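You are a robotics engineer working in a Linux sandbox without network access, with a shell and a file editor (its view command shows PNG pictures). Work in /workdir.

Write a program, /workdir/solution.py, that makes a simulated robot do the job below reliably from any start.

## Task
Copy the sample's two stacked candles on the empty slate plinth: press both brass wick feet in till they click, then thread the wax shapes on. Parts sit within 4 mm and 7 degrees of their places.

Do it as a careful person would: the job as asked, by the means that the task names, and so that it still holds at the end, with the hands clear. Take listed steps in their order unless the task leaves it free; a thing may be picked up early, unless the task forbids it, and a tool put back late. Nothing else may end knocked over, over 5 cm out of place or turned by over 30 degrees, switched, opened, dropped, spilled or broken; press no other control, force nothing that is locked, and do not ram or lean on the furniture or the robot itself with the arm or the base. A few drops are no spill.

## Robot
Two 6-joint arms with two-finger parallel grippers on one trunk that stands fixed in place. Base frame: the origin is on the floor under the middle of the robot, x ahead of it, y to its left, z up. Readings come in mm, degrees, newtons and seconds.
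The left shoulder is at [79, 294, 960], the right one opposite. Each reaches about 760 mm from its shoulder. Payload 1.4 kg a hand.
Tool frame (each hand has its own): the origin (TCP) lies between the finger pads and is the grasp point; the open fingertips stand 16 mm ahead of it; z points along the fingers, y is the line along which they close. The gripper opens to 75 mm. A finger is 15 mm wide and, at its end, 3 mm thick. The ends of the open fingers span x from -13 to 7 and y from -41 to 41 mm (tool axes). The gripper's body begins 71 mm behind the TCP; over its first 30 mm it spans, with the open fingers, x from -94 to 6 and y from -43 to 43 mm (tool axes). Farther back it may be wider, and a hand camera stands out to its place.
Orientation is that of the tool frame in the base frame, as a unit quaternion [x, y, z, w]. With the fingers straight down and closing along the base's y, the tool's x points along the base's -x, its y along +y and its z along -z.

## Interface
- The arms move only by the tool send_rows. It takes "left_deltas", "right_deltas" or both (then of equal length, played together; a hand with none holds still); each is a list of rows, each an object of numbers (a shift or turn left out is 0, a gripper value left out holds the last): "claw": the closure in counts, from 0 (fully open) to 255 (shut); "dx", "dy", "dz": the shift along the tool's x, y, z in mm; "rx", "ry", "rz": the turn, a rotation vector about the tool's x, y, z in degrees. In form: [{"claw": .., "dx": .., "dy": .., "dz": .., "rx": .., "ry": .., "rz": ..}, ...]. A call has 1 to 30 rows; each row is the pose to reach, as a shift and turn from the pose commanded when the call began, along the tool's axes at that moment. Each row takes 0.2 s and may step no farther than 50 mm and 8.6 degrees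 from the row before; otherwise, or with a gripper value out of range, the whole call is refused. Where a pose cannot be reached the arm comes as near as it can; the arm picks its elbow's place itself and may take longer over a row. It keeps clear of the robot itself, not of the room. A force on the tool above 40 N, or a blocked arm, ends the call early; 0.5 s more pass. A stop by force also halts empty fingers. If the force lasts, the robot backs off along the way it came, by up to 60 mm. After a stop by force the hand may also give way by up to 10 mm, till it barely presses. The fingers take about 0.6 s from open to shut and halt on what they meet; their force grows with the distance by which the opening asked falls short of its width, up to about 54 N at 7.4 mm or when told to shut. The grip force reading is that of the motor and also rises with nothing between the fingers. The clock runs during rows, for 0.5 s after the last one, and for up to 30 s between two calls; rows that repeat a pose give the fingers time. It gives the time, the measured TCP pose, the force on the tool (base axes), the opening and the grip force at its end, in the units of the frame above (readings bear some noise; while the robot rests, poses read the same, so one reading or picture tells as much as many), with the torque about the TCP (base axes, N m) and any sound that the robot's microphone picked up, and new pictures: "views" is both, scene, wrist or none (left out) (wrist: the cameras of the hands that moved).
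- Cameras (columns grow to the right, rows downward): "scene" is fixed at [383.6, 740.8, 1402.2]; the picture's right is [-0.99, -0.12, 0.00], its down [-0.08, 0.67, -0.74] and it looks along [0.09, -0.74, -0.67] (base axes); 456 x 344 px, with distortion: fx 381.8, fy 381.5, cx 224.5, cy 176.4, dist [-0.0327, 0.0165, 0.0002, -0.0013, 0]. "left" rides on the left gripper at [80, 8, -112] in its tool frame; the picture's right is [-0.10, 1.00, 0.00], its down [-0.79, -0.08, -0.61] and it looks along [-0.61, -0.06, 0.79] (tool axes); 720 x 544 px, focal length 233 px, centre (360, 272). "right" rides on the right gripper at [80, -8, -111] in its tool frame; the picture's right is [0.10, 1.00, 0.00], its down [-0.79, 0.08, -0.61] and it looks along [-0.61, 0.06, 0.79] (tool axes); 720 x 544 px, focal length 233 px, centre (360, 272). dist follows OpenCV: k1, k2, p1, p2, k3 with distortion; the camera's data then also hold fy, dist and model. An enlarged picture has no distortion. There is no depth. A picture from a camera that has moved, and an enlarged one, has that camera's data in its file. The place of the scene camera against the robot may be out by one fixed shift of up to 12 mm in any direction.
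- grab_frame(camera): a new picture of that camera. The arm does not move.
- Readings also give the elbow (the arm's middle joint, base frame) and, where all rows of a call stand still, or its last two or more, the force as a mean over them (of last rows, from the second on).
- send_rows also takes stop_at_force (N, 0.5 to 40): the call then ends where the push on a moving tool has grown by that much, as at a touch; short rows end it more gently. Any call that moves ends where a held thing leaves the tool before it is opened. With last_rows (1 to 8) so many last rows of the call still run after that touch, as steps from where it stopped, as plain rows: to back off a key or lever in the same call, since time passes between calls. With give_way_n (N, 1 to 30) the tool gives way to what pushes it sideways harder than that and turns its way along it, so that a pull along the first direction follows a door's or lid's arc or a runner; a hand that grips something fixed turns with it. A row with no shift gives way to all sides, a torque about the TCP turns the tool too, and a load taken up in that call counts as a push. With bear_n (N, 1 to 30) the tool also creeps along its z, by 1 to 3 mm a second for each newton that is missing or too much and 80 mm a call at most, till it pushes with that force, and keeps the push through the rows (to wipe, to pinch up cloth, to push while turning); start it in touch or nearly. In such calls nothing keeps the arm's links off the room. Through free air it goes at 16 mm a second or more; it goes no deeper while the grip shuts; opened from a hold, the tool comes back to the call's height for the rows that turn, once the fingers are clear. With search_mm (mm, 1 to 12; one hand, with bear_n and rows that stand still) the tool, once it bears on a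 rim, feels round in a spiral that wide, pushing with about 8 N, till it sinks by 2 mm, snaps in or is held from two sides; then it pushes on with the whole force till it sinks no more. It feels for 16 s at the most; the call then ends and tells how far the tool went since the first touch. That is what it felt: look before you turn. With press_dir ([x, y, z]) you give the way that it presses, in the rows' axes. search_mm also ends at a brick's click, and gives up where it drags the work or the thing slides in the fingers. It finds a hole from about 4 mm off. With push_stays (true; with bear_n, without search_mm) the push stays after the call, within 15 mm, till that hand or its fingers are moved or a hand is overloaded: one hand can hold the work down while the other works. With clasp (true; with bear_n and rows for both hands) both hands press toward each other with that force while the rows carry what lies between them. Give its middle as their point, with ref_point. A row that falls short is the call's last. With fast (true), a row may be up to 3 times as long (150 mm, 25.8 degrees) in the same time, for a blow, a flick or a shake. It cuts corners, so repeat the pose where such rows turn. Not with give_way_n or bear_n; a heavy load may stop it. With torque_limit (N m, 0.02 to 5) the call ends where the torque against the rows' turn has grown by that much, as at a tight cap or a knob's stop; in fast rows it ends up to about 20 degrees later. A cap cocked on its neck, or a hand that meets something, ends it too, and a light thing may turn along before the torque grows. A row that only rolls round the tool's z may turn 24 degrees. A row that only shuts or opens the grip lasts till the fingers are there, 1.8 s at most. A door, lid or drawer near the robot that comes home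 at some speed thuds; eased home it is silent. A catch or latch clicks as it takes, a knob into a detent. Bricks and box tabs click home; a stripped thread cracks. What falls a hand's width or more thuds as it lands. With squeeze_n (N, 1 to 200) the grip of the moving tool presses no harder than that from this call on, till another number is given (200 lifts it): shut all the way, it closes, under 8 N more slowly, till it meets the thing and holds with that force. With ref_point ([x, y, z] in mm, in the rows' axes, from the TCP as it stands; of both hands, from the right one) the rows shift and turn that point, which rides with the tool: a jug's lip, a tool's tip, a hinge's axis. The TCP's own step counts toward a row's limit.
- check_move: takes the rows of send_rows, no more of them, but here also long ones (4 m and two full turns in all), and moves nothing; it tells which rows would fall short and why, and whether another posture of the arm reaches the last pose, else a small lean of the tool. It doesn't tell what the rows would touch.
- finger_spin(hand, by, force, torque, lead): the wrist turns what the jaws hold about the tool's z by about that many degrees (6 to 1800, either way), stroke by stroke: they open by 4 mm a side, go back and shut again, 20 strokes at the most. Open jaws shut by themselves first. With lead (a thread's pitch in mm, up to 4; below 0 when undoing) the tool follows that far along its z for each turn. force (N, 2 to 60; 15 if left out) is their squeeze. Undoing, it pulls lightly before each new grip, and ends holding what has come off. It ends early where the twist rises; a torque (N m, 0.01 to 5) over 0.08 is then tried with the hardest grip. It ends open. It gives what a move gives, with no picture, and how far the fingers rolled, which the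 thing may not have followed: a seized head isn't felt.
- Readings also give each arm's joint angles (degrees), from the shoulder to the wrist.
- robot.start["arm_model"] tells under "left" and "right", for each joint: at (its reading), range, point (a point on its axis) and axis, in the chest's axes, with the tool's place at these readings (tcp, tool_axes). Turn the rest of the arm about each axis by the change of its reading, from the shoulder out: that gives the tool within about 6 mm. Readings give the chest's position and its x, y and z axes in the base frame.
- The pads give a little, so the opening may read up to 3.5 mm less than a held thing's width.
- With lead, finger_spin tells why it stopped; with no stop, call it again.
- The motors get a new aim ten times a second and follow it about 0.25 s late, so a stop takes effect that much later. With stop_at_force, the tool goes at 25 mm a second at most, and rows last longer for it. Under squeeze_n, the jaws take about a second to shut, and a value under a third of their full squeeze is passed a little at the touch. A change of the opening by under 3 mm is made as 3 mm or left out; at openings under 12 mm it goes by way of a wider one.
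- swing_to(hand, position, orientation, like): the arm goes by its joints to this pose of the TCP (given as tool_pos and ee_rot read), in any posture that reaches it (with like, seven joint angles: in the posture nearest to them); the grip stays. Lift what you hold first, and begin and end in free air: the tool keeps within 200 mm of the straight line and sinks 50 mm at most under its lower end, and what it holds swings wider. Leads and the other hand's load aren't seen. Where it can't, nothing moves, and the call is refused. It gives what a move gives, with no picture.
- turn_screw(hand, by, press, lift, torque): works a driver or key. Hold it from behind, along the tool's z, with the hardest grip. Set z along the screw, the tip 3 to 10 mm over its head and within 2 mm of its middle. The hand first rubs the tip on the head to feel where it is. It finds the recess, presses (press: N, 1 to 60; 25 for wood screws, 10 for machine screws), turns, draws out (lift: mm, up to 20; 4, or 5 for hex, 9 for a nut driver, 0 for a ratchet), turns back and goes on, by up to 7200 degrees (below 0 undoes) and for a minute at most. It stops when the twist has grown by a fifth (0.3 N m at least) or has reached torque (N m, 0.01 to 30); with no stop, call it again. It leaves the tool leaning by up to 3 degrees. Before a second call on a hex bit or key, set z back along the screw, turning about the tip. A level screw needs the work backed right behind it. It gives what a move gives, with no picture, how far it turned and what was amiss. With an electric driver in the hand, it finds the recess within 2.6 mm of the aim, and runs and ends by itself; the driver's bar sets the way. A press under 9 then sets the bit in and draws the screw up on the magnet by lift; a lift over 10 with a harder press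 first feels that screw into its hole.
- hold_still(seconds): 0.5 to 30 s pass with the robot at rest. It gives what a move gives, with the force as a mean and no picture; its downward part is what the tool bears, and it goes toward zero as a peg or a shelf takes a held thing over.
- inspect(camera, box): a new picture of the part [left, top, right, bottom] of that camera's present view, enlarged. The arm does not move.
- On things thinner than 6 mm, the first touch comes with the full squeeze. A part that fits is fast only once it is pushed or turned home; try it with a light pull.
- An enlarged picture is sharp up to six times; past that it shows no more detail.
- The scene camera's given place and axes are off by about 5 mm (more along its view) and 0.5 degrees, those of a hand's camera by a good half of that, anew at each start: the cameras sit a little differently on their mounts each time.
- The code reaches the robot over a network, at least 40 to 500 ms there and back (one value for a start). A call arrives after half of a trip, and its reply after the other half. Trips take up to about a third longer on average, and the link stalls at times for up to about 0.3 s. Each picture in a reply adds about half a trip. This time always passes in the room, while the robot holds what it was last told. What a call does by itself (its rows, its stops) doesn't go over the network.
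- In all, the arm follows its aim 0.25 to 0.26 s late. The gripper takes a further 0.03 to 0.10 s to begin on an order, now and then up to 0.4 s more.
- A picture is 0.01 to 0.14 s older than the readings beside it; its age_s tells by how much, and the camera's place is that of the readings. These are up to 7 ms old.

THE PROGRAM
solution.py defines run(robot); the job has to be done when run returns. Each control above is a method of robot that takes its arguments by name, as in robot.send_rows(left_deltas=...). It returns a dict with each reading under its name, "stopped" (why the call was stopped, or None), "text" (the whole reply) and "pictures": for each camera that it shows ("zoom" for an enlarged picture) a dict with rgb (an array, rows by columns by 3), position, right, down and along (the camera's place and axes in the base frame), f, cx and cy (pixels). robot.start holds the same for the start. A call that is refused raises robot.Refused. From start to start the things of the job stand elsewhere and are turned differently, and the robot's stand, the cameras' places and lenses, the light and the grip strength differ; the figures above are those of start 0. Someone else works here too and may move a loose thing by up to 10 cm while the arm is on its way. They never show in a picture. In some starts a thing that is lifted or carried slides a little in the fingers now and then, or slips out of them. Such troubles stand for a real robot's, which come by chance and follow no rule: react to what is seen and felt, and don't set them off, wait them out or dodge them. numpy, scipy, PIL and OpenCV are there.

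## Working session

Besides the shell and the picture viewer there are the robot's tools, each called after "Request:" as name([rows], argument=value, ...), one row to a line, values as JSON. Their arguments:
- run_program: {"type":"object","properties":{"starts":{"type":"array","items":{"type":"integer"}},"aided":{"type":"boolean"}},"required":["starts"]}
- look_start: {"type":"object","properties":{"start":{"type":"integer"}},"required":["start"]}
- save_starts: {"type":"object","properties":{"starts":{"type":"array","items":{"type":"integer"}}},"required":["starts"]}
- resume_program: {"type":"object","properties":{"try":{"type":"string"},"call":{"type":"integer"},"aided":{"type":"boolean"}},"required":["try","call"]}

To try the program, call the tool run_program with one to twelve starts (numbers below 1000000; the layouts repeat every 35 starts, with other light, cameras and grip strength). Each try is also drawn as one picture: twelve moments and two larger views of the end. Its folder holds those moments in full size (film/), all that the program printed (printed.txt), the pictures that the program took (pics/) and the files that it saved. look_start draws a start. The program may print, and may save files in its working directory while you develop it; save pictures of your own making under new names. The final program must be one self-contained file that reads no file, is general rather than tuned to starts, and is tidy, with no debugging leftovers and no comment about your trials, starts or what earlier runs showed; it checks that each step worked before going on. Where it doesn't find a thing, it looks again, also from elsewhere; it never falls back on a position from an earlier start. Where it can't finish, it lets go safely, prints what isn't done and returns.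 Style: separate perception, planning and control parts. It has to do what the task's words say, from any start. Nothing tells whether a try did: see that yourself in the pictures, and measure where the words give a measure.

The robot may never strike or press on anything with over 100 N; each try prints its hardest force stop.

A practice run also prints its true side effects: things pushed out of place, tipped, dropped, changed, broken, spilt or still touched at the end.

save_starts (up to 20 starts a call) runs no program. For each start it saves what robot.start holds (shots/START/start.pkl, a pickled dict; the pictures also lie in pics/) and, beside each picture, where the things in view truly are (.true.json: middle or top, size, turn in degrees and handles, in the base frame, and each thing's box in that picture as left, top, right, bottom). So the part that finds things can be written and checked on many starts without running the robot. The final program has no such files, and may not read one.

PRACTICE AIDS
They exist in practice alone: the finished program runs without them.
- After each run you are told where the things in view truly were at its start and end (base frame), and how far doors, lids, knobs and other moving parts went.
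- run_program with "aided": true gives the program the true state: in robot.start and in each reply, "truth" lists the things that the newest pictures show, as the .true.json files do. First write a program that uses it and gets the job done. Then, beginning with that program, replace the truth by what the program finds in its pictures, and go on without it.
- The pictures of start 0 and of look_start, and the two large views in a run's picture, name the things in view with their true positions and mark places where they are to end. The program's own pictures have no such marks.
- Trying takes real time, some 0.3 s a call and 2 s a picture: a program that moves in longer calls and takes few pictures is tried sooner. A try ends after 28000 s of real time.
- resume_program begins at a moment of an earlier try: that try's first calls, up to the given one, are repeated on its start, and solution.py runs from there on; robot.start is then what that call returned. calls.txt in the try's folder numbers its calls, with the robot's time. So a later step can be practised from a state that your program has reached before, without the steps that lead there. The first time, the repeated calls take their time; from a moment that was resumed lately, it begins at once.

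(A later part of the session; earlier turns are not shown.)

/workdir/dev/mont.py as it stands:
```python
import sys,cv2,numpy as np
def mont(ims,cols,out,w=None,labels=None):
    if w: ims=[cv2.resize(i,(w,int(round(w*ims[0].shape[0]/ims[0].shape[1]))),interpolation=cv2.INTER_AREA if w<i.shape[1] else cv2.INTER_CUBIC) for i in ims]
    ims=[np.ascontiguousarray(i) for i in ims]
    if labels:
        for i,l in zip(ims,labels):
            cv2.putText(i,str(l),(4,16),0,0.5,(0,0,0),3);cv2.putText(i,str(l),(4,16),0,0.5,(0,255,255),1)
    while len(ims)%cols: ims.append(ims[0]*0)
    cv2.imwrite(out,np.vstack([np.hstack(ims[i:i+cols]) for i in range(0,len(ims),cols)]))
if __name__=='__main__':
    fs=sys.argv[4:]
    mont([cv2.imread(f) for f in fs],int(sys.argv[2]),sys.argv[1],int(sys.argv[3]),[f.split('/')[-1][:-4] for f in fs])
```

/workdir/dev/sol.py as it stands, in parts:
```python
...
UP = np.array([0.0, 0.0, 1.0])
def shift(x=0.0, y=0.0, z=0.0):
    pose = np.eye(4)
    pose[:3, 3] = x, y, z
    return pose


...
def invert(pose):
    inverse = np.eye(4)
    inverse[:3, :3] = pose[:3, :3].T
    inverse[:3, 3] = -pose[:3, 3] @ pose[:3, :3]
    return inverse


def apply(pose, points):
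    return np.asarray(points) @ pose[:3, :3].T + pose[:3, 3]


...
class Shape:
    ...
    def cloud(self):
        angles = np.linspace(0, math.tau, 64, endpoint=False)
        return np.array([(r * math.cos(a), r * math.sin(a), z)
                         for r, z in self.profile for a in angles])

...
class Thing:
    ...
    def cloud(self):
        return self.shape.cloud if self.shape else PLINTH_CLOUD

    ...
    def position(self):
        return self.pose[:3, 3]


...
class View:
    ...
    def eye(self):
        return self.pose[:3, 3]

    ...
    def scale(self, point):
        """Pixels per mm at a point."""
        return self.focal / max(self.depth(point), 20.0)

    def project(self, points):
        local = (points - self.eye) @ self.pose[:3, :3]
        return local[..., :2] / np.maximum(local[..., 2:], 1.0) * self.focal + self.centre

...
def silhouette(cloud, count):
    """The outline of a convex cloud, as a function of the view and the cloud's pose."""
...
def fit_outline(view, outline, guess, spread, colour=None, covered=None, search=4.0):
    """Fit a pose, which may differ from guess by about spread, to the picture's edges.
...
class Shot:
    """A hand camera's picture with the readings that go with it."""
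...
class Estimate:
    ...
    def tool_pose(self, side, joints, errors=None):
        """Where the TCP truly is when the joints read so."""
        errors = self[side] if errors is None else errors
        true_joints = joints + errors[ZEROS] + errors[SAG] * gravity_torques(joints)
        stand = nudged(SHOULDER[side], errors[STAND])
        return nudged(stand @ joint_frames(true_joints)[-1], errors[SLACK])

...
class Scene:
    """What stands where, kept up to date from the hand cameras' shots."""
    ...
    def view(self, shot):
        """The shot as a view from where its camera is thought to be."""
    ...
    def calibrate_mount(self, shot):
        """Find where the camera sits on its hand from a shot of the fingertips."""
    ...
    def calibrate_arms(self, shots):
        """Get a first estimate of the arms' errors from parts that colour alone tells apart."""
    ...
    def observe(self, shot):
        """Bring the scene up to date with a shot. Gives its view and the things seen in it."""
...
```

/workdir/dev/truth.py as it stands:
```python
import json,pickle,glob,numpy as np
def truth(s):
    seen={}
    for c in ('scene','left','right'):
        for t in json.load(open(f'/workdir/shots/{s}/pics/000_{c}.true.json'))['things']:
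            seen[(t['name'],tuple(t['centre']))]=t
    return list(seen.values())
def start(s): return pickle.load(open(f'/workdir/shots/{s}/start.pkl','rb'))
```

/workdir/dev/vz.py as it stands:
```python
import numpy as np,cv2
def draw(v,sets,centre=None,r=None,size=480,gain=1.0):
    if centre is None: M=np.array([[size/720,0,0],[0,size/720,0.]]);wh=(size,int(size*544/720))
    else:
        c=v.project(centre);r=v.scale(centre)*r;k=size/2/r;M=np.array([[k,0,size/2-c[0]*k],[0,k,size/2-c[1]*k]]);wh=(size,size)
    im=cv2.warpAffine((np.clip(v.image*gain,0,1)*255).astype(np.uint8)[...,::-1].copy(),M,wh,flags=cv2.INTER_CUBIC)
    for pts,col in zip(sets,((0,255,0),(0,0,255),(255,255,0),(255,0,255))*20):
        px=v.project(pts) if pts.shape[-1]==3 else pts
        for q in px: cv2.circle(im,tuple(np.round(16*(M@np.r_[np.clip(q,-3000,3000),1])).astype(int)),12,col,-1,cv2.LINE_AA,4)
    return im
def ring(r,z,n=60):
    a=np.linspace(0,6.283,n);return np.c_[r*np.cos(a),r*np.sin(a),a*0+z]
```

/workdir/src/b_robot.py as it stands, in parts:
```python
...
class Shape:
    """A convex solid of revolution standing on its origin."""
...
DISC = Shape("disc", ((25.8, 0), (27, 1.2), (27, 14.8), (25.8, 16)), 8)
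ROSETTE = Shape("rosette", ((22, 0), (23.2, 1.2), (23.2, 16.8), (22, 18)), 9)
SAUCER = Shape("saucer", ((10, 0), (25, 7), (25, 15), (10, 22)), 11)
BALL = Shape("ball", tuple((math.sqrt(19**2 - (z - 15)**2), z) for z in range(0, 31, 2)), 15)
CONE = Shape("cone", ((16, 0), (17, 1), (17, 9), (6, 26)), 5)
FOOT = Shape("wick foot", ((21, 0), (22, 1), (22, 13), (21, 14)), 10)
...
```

Request:
run_program(starts=[0])

```text
start 0: the program ran to its end; ended at 378 s after 267 calls; force stops 0; side effects: none; picture: runs/014_start0/film.png
truly, at the start (base frame, mm): empty slate plinth middle [480.0, 70.0, 750.0], turned -90.0 degrees; red wax disc middle [510.0, -368.0, 748.0], turned -58.0 degrees; cream wax rosette middle [375.0, 274.0, 749.0], turned -124.0 degrees; green wax saucer middle [348.0, -302.0, 751.0], turned 148.0 degrees; yellow wax disc middle [494.0, 371.0, 748.0], turned 165.0 degrees; pink wax rosette middle [354.0, -57.0, 749.0], turned -65.0 degrees; blue wax cone middle [557.0, 274.0, 753.0], turned 159.0 degrees; teal wax disc middle [375.0, 75.0, 748.0], turned 88.0 degrees; orange wax ball middle [541.0, -153.0, 755.0], turned -56.0 degrees; purple wax rosette middle [588.0, -78.0, 749.0], turned -62.0 degrees; cream wax saucer middle [481.0, 240.0, 751.0], turned -34.0 degrees; red wax ball middle [470.0, -203.0, 755.0], turned 51.0 degrees; footed wick middle [673.0, 313.0, 811.0], turned 148.0 degrees; footed wick middle [673.0, -1.0, 811.0], turned -89.0 degrees
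truly, at the end (base frame, mm): empty slate plinth middle [480.0, 70.0, 750.0], turned -90.0 degrees; red wax disc middle [510.0, -368.0, 748.0], turned -58.0 degrees; cream wax rosette middle [375.0, 169.0, 763.0], turned 67.0 degrees; green wax saucer middle [348.0, -302.0, 751.0], turned 148.0 degrees; yellow wax disc middle [494.0, 371.0, 748.0], turned 165.0 degrees; pink wax rosette middle [394.0, 159.0, 763.0], turned -113.0 degrees; blue wax cone middle [586.0, 271.0, 753.0], turned 144.0 degrees; teal wax disc middle [375.0, 75.0, 748.0], turned 88.0 degrees; orange wax ball middle [541.0, -153.0, 755.0], turned -56.0 degrees; purple wax rosette middle [416.0, 149.0, 763.0], turned -108.0 degrees; cream wax saucer middle [449.0, 320.0, 751.0], turned -43.0 degrees; red wax ball middle [470.0, -203.0, 755.0], turned 51.0 degrees; footed wick middle [416.0, 149.0, 763.0], turned -115.0 degrees; footed wick middle [673.0, -1.0, 811.0], turned -89.0 degrees; finished sample middle [794.0, 174.0, 818.0], turned -92.0 degrees; sample sign middle [778.0, -143.0, 766.0], turned -109.0 degrees
degrees)
1854.3502867454276
grip pos [-488.28 1790.18   62.44    0.04    0.02    0.01] F [ 0.19 -0.23  0.  ] w 0.0 {'stopped': None, 't': 316.3}
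   TEXT 317.4 left hand out of reach, approached as far as the arm can: row 2 (row 2: the arm is stretched; short by 13.0 mm and 0.0 degrees)
   TEXT 318.4 left hand out of reach, approached as far as the arm can: row 1 (row 1: the arm is stretched; short by 22.0 mm and 0.0 degrees)
  heading -25 margin 8.0
   TEXT 326.1 left hand out of reach, approached as far as the arm can: row 1 (row 1: the arm is stretched; short by 24.0 mm and 5.0 degrees)
   TEXT 327.0 left hand out of reach, approached as far as the arm can: row 1 (row 1: the arm would meet the robot's body; short by 14.0 mm and 3.0 degrees)
   TEXT 327.9 left hand out of reach, approached as far as the arm can: row 1 (row 1: the arm is stretched; short by 39.0 mm and 3.0 degrees)
   TEXT 328.7 left hand out of reach, approached as far as the arm can: row 1 (row 1: the arm is stretched; short by 41.0 mm and 2.0 degrees)
   TEXT 329.6 left hand out of reach, approached as far as the arm can: row 1 (row 1: the arm would meet the robot's body; short by 38.0 mm and 3.0 degrees)
   TEXT 330.4 left hand out of reach, approached as far as the arm can: row 1 (row 1: the arm would meet the robot's body; short by 44.0 mm and 5.0 degrees)
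1865.4773378351185
   TEXT 331.6 left hand out of reach, approached as far as the arm can: row 2 (row 2: the arm would meet the robot's body; short by 4.0 mm and 0.0 degrees)
on pos [ 1474.15 -1127.92  -164.1     -7.49    -0.69   -52.2 ] F [0.1 0.9 1.1] w 0.0 {'stopped': None, 't': 331.6}
   TEXT 332.4 left hand out of reach, approached as far as the arm can: row 1 (row 1: the arm is stretched; short by 6.0 mm and 0.0 degrees)
down 0 pos [ 1474.1  -1128.5    -97.79    -7.68    -0.8    -52.24] F [-0.5  0.   0.6] w 0.0 {'stopped': None, 't': 332.4}
== blue cone 39
  heading -5 margin 8.0
   TEXT 336.4 stopped in row 3 (right hand): the arm was blocked (arm near the other arm); the commanded pose is now the measured one
   TEXT 343.1 heard: pop
3.649668803841913
grip pos [-3.07  3.08 -6.14  0.1   0.19 -0.08] F [-0.2  -0.28  0.79] w 1.8 {'stopped': None, 't': 358.8}
  heading -25 margin 8.0
0.8769900730785328
on pos [-0.36 -0.1   3.7  -0.06 -0.32 -0.  ] F [-0.1  0.6 -0.9] w 1.3 {'stopped': None, 't': 371.8}
down 0 pos [-0.2   0.04  4.82 -0.11 -0.39  0.04] F [ 0.6 -0.7 -1.2] w 1.3 {'stopped': None, 't': 374.1}
   TEXT 376.3 heard: thud
```

```bash
cd /workdir/dev && head -32 ../runs/014_start0/printed.txt | cut -c1-110
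```

```text
not found []
0.6021188709058756
(0, 0) 0.7873275857664497
3 pos [-1.25  1.01  2.72  0.38  0.17  0.07] F [0.6 0.5 1.8] w 1.6 {'stopped': None, 't': 70.0}
 circle 1 pos [-0.86  0.47  0.53  0.31  0.07 -0.12] F [-0.8 -0.2  1.9] w 1.6 {'stopped': None, 't': 74.0}
(3, 0) 0.5430354082375926
3 pos [-2.95  0.87  0.72  0.35  1.06 -0.24] F [0.3 0.1 1.4] w 1.6 {'stopped': None, 't': 79.9}
(-3, 0) 0.7189201126931815
3 pos [-1.94  0.26  4.22  0.3   0.33  0.03] F [0.1 1.2 2.3] w 1.8 {'stopped': None, 't': 87.5}
 circle 1 pos [-0.67 -1.33  4.65 -0.04 -0.12  0.04] F [0.4 0.3 1.8] w 1.8 {'stopped': None, 't': 91.5}
 circle 2 pos [-1.56 -1.54  4.44 -0.12  0.05  0.01] F [1.  0.  1.1] w 1.8 {'stopped': None, 't': 96.4}
 circle 3 pos [ 1.83 -0.12  2.17  0.66 -0.35  0.36] F [ 0.8 -0.6 -0.6] w 1.8 {'stopped': None, 't': 102.4}
(0, 3) 0.9633212128305954
3 pos [-3.5   0.71  4.29  0.32  0.65 -0.36] F [-0.5 -0.2  3.2] w 1.8 {'stopped': None, 't': 108.3}
 circle 1 pos [-1.99  0.3   3.99  0.34  0.54 -0.35] F [-1.   0.5  3.8] w 1.8 {'stopped': None, 't': 112.3}
 circle 2 pos [-1.09  1.06  3.94  0.39  0.17  0.03] F [-0.3  0.7  1.6] w 1.8 {'stopped': None, 't': 117.2}
 circle 3 pos [ 0.38 -0.94  0.73  0.1   0.11 -0.16] F [ 0.5 -1.1 -0.7] w 1.8 {'stopped': None, 't': 123.2}
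(0, -3) 1.1164755955770018
3 pos [-1.26  0.37  4.17  0.16  0.37 -0.03] F [-0.6  0.4  3.8] w 1.8 {'stopped': None, 't': 129.1}
 circle 1 pos [-0.77  0.67  4.13 -0.02 -0.07  0.26] F [-0.4  0.6  4.5] w 1.8 {'stopped': None, 't': 133.1}
 circle 2 pos [-0.29  1.18  4.13  0.22 -0.16  0.25] F [-0.5  0.   1.9] w 1.8 {'stopped': None, 't': 138.0}
 circle 3 pos [0.44 2.15 0.4  0.71 0.16 0.46] F [-0.4  0.9  3.9] w 1.8 {'stopped': None, 't': 144.0}
(0, 0) 0.3254441965157025
3 pos [-2.33  1.92  3.74 -0.23  0.18 -0.16] F [ 0.5 -0.4  1.5] w 1.8 {'stopped': None, 't': 149.9}
 circle 1 pos [-1.76  1.42  3.63 -0.33  0.2  -0.15] F [0.  0.4 1.2] w 1.8 {'stopped': None, 't': 153.9}
 circle 2 pos [-0.37  1.53  1.27 -0.34 -0.17  0.03] F [ 1.5 -0.7  0. ] w 1.8 {'stopped': None, 't': 158.8}
   TEXT 162.4 heard: snap
press pos [ 0.27 -0.69 -0.   -0.51 -0.4  -0.34] F [-0.7 -0.2 -1.5] w 1.8 {'stopped': None, 't': 162.4, 'heard'
open pos [ 2.12 -0.46  1.91 -0.49 -0.66 -0.2 ] F [-0.26 -0.24 -0.26] w 74.9 {'stopped': None, 't': 164.2}
  heading -25 margin 8.0
   TEXT 182.2 heard: pop
[[ 2.    4.    6.    8.   10.   12.   14.   16.   18.   20.   22.   24.  ]
```

```bash
cd /workdir/dev && sed -n 32,62p ../runs/014_start0/printed.txt | cut -c1-150; python3 mont.py a.png 4 400 $(ls ../runs/014_start0/pics/*zoom.png | sed -n '14p;15p;17p;22p;29p;32p;33p;34p')
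```

```text
[[ 2.    4.    6.    8.   10.   12.   14.   16.   18.   20.   22.   24.  ]
 [ 0.3   1.18  3.5   5.72  6.4   6.72  7.29  7.44  7.68  7.98  8.12 20.14]
 [ 0.13  0.63 -0.05 -0.05 -0.77 -1.57 -1.   -1.76 -2.11 -3.29 -2.52 -0.68]]
  heading -25 margin 8.0
   TEXT 196.2 heard: snap
press pos [ 0.02 -0.14 -0.88  0.23  0.47 -0.02] F [-0.2  0.5  0.8] w 1.8 {'stopped': None, 't': 196.2, 'heard': 'snap'}
== cream rosette 11
  heading -5 margin 8.0
0.8970298932209555
grip pos [ 0.   -0.27  0.08 -0.03  0.12 -0.49] F [-0.09 -0.04  0.19] w 46.3 {'stopped': None, 't': 211.2}
  heading -25 margin 8.0
0.9967008785535012
on pos [ 0.2   0.08  1.29 -0.09 -0.06 -0.05] F [-2.9  2.  -1. ] w 46.3 {'stopped': None, 't': 222.4}
down 49 pos [ 0.37  0.32  2.62 -0.09 -0.06 -0.12] F [ 0.6 -1.1 -1. ] w 46.3 {'stopped': None, 't': 225.7}
== pink rosette 18
  heading -50 margin 8.0
0.8318683579317777
grip pos [-0.47  1.48 -1.06  0.03  0.14 -0.26] F [-0.15 -0.08  0.42] w 46.0 {'stopped': None, 't': 241.7}
  heading -25 margin 8.0
0.1519680163252136
on pos [-0.01  0.55  1.45  0.1  -0.06 -0.15] F [-0.9  0.5  0.7] w 46.0 {'stopped': None, 't': 253.8}
down 29 pos [ 0.25  0.83  2.    0.09 -0.06  0.05] F [ 1.7 -0.4 -0.7] w 46.0 {'stopped': None, 't': 257.1}
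== purple rosette 25
  heading -40 margin 8.0
0.7006265194880884
grip pos [ 0.07 -0.58 -1.1  -0.03 -0.1   0.01] F [ 0.36 -0.38  0.11] w 46.0 {'stopped': None, 't': 273.6}
  heading -25 margin 8.0
1.1139726320338474
on pos [-0.28  1.41  0.11  0.17  0.04 -0.08] F [ 0.4 -0.3  0.5] w 46.0 {'stopped': None, 't': 284.5}
down 0 pos [-0.42  1.23 -0.18  0.29  0.12 -0.04] F [0.4 1.  0.6] w 46.0 {'stopped': None, 't': 288.1}
== cream saucer 32
```

View /workdir/dev/a.png

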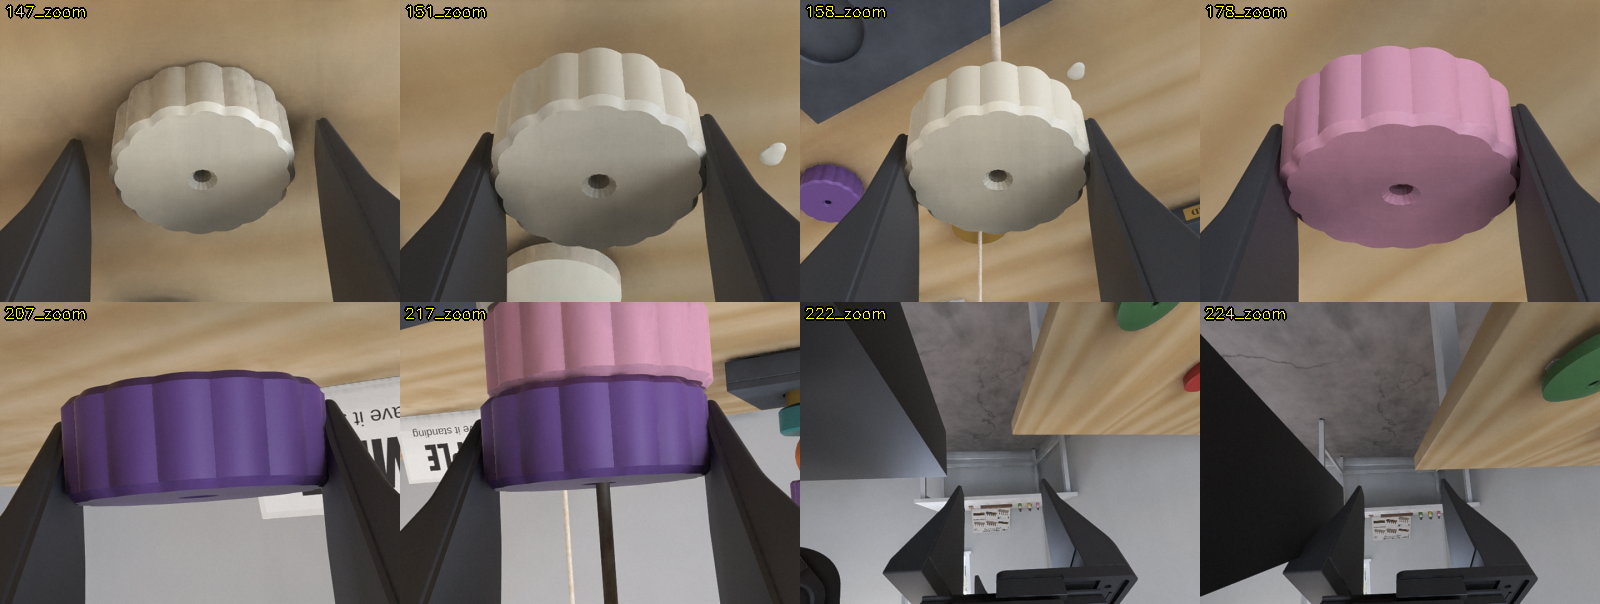

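```bash
cd /workdir/dev && df -h /workdir | tail -1; du -sh ../runs/014_start0; cat > t6.py <<'EOF'
from sol import *
from mont import mont
from vz import *
from scipy.optimize import least_squares
ims=[];D=[]
for run,L in (('013',(('yellow disc',16),('teal disc',23),('orange ball',30),('cream saucer',37),('blue cone',44))),('014',(('cream rosette',11),('pink rosette',18),('purple rosette',25)))):
    sh,m=pickle.load(open(f'../runs/{run}_start0/shots.pkl','rb'));sh=[Shot(**s) for s in sh]
    sc=Scene(m);sc.calibrate_mount(sh[0]);sc.calibrate_arms(sh[:7])
    for s in sh[:10]: v,f=sc.observe(s)
    max(sc.wicks,key=lambda t:t.position[1]).state='gone';tool=lambda s:sc.estimate.tool_pose(s.side,s.joints)
    for name,n in L:
        x=[t for t in sc.wax if t.name==name][0]
        for s in sh[n:n+3]:
            v,f=sc.observe(s)
        hold=invert(tool(s))@x.pose;x.state='gone'
        for k in (2,3,5,6) if 'cone' not in name else (2,):
            s=sh[n+k];v=sc.view(s);v.pose=invert(tool(s))@v.pose
            if k>2: hold[1,3]=0
            fit=fit_outline(v,silhouette(x.cloud,90),hold,np.array([3,.5,3,1.5,8,1.5]),x.colour)
            e=invert(hold)@fit.pose;R=invert(hold)[:3,:3];ax=np.array([np.cross(R[:,1],UP),R[:,1],UP])
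            print(name,k,ax@e[:3,3],np.degrees(ax[:2]@e[:3,2]),round(fit.seen,2),round(fit.support,2),round(fit.scatter/v.scale(hold[:3,3]),3))
            if k==2 and name not in('teal disc','pink rosette'): ims.append(draw(v,[apply(fit.pose,silhouette(x.cloud,90)(v,fit.pose)[0])],apply(hold,x.cloud.mean(0)),x.shape.radius*1.15,size=520))
mont(ims,3,'a.png')
EOF
python3 t6.py
```

```text
/dev/vda        252G  2.4G   79G   3% /
80M	../runs/014_start0
yellow disc 2 [-1.1   0.03  0.32] [ 0.17 -0.15] 1.0 0.98 0.053
yellow disc 3 [-1.42 -0.06  1.09] [ 0.19 -0.18] 0.8 1.0 0.033
yellow disc 5 [-1.36 -0.06  1.05] [ 0.22 -0.18] 0.8 1.0 0.026
yellow disc 6 [-1.34 -0.01  1.1 ] [ 0.07 -0.33] 0.8 0.99 0.07
teal disc 2 [-0.01 -0.06 -0.24] [1.36 0.13] 1.0 0.99 0.058
teal disc 3 [ 0.55 -0.01  1.44] [ 0.44 -0.58] 0.73 1.0 0.019
teal disc 5 [ 0.48 -0.    1.54] [ 0.8  -0.77] 0.72 1.0 0.029
teal disc 6 [ 0.74 -0.38  0.62] [0.59 1.58] 0.73 0.95 0.121
orange ball 2 [ 0.85 -0.   -0.21] [-0.46 -0.27] 1.0 1.0 0.047
orange ball 3 [ 0.7  -0.01  0.74] [-0.52 -0.33] 0.64 1.0 0.037
orange ball 5 [0.83 0.46 0.31] [-0.7  -2.07] 0.66 1.0 0.028
orange ball 6 [0.8  0.46 0.3 ] [-0.67 -2.  ] 0.66 0.97 0.059
cream saucer 2 [-0.11 -0.04  0.13] [-0.19  0.02] 1.0 1.0 0.018
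cream saucer 3 [0.92 0.02 1.31] [-0.14 -0.33] 0.71 0.98 0.032
cream saucer 5 [0.91 0.03 1.33] [-0.14 -0.38] 0.71 0.98 0.026
cream saucer 6 [0.9  0.01 1.33] [-0.17 -0.36] 0.71 0.97 0.037
blue cone 2 [-4.68  0.18  2.67] [-0.87 -0.04] 1.0 0.99 0.13
cream rosette 2 [-1.72  0.19  1.84] [ 1.41 -0.22] 1.0 0.89 0.2
cream rosette 3 [-1.95 -0.05  2.78] [1.39 0.21] 0.7 0.84 0.224
cream rosette 5 [-1.89 -0.07  2.74] [1.28 0.27] 0.7 0.9 0.216
cream rosette 6 [-2.04 -0.03  2.82] [1.56 0.12] 0.7 0.84 0.234
pink rosette 2 [-2.26  0.16  1.7 ] [1.47 0.35] 1.0 0.88 0.207
pink rosette 3 [-1.61 -0.05  2.39] [0.82 0.08] 0.69 0.9 0.203
pink rosette 5 [-1.55 -0.05  2.34] [0.81 0.17] 0.69 0.9 0.205
pink rosette 6 [-1.73 -0.05  2.45] [1.03 0.15] 0.69 0.87 0.219
purple rosette 2 [-2.08  0.11  0.34] [-0.43  0.02] 1.0 0.48 0.377
purple rosette 3 [-0.34 -0.15  1.57] [0.12 0.14] 0.71 1.0 0.052
purple rosette 5 [-0.27 -0.15  1.54] [0.14 0.15] 0.71 1.0 0.053
purple rosette 6 [ 0.69 -0.2   0.18] [ 3.15 -0.07] 0.73 0.95 0.154
```

View /workdir/dev/a.png

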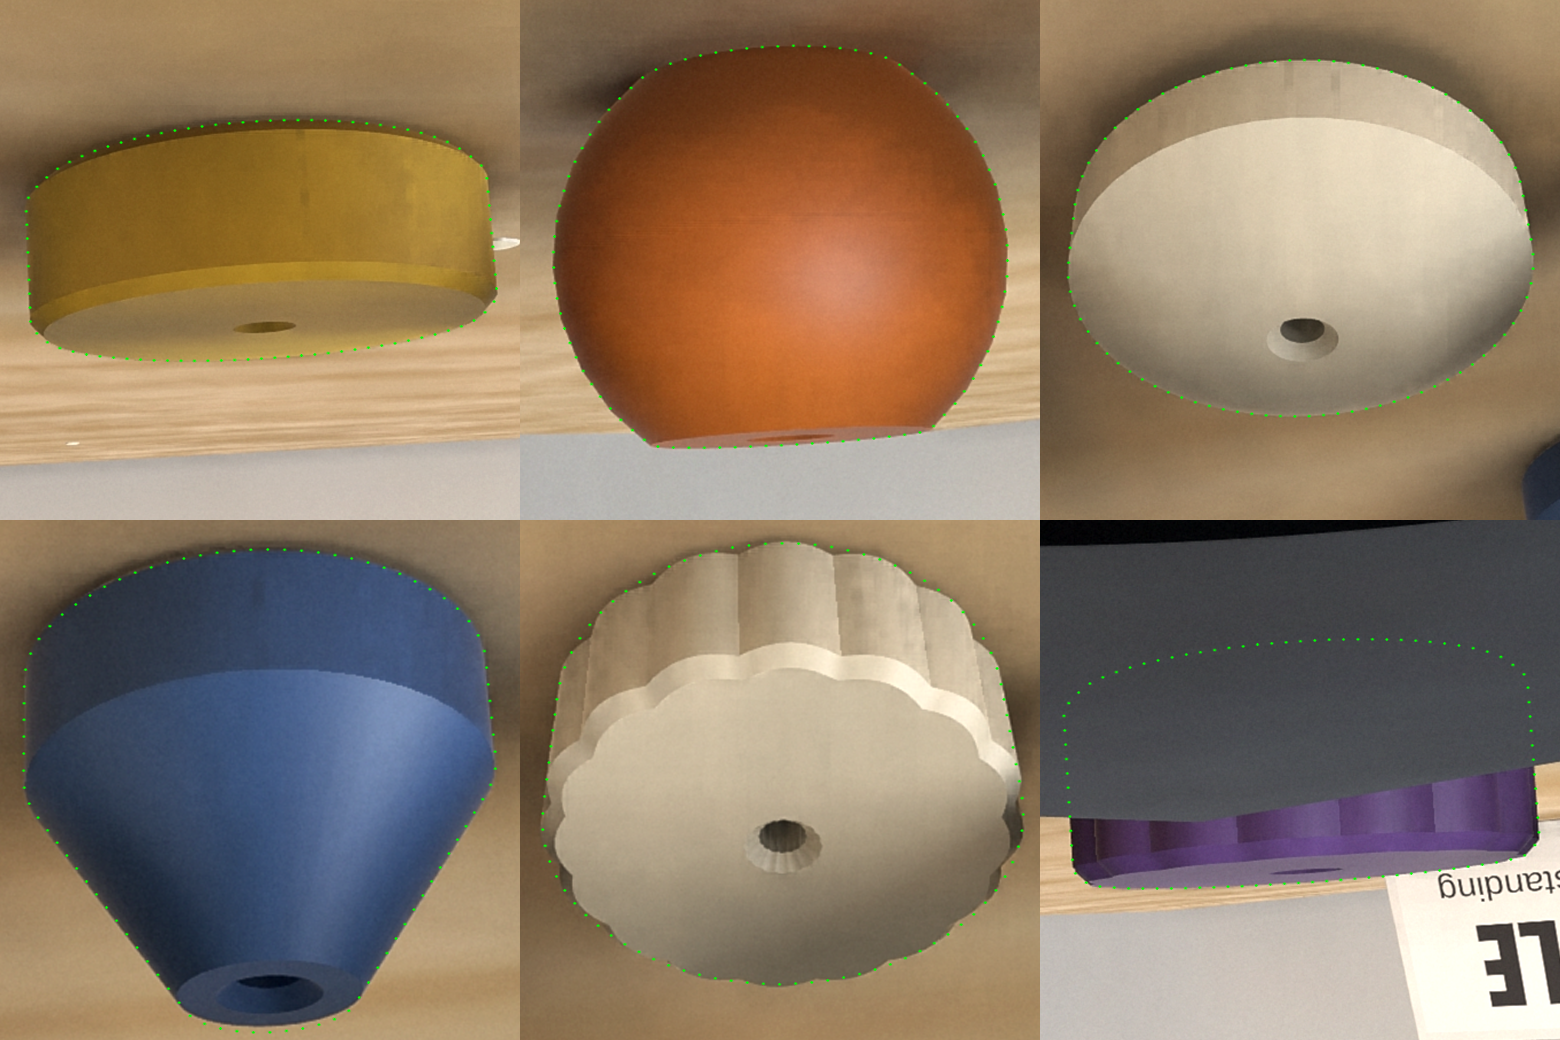

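```bash
cd /workdir/dev && cat > t7.py <<'EOF'
exec(open('t6.py').read().split("for run,L")[0])
V={}
for run,L in (('013',(('yellow disc',16),('teal disc',23),('orange ball',30),('cream saucer',37),('blue cone',44))),('014',(('cream rosette',11),('pink rosette',18)))):
    sh,m=pickle.load(open(f'../runs/{run}_start0/shots.pkl','rb'));sh=[Shot(**s) for s in sh]
    sc=Scene(m);sc.calibrate_mount(sh[0]);sc.calibrate_arms(sh[:7])
    for i,s in enumerate(sh[:10]):
        v,f=sc.observe(s)
        if i>7: w=max(sc.wicks,key=lambda t:t.position[1]);V.setdefault(FOOT,[]).append((v,w.pose,f[w]))
    w.state='gone'
    for name,n in L:
        x=[t for t in sc.wax if t.name==name][0]
        for s in sh[n:n+3]: v,f=sc.observe(s)
        fit=fit_outline(v,silhouette(x.cloud,200),x.pose,np.array([3,3,3,1,1,1]),x.colour);V.setdefault(x.shape,[]).append((v,x.pose,fit));x.state='gone'
M={DISC:(lambda r,c:((r-c,0),(r,c),(r,16-c),(r-c,16)),[27,1.2]),ROSETTE:(lambda r,c:((r-c,0),(r,c),(r,18-c),(r-c,18)),[23.2,1.2]),FOOT:(lambda r,c,d,h:((r-c,0),(r,c),(r,h-d),(r-d,h)),[22,1,1,14]),
 CONE:(lambda r,b,t:((r,0),(r,b),(t,26)),[17,9,6]),SAUCER:(lambda r,b:((10,0),(r,b),(r,22-b),(10,22)),[25,7]),BALL:(lambda r,e:tuple((math.sqrt(r**2-e*(z-15)**2),z) for z in range(0,31,3)),[19,1])}
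for S,L in V.items():
    fn,x0=M[S]
    def res(x):
        c=Shape('',fn(*x[:len(x0)]),0).cloud;o=[]
        for i,(v,P,f) in enumerate(L):
            d=x[len(x0)+3*i:][:3];h=cv2.convexHull(v.project(apply(shift(*d)@P,c)).astype(np.float32))
            o+=[cv2.pointPolygonTest(h,tuple(map(float,p)),True)/v.scale(P[:3,3]) for p in f.pixels]+list(d*0.7)
        return np.array(o)
    def jac_(x): return np.array([(res(x+e)-res(x-e))/0.02 for e in 0.01*np.eye(len(x))]).T
    r=least_squares(res,np.r_[x0,np.zeros(3*len(L))],jac_);print(S.name,r.x,r.fun.std())
from truth import *
print({t['name']:t['size'] for t in truth(0)})
EOF
python3 t7.py
```

```text
wick foot [21.82  0.66  0.83 13.75  0.15 -0.04 -0.05 -0.03 -0.01  0.09  0.09 -0.01  0.02 -0.13 -0.07  0.17] 0.08224044825712243
disc [27.09  1.42 -0.82 -0.13  0.23 -0.06 -0.28 -0.62] 0.08223480214573421
ball [18.94  0.99  0.2  -0.23 -0.14] 0.07719684738262478
saucer [25.02  6.92 -0.01 -0.03  0.  ] 0.02935549123980328
cone [17.57  9.34  6.6   0.37 -0.09  0.18] 0.03925116766330543
rosette [23.69  1.51  0.2   0.04  0.05  0.05  0.05  0.16] 0.17540427715041815
{'empty slate plinth': [200.0, 96.0, 20.0], 'red wax disc': [54.0, 54.0, 16.0], 'cream wax rosette': [47.0, 47.0, 18.0], 'green wax saucer': [50.0, 50.0, 22.0], 'yellow wax disc': [54.0, 54.0, 16.0], 'pink wax rosette': [47.0, 47.0, 18.0], 'blue wax cone': [34.0, 34.0, 26.0], 'teal wax disc': [54.0, 54.0, 16.0], 'orange wax ball': [38.0, 38.0, 30.0], 'purple wax rosette': [47.0, 47.0, 18.0], 'cream wax saucer': [50.0, 50.0, 22.0], 'red wax ball': [38.0, 38.0, 30.0], 'footed wick': [44.0, 44.0, 142.0]}
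```

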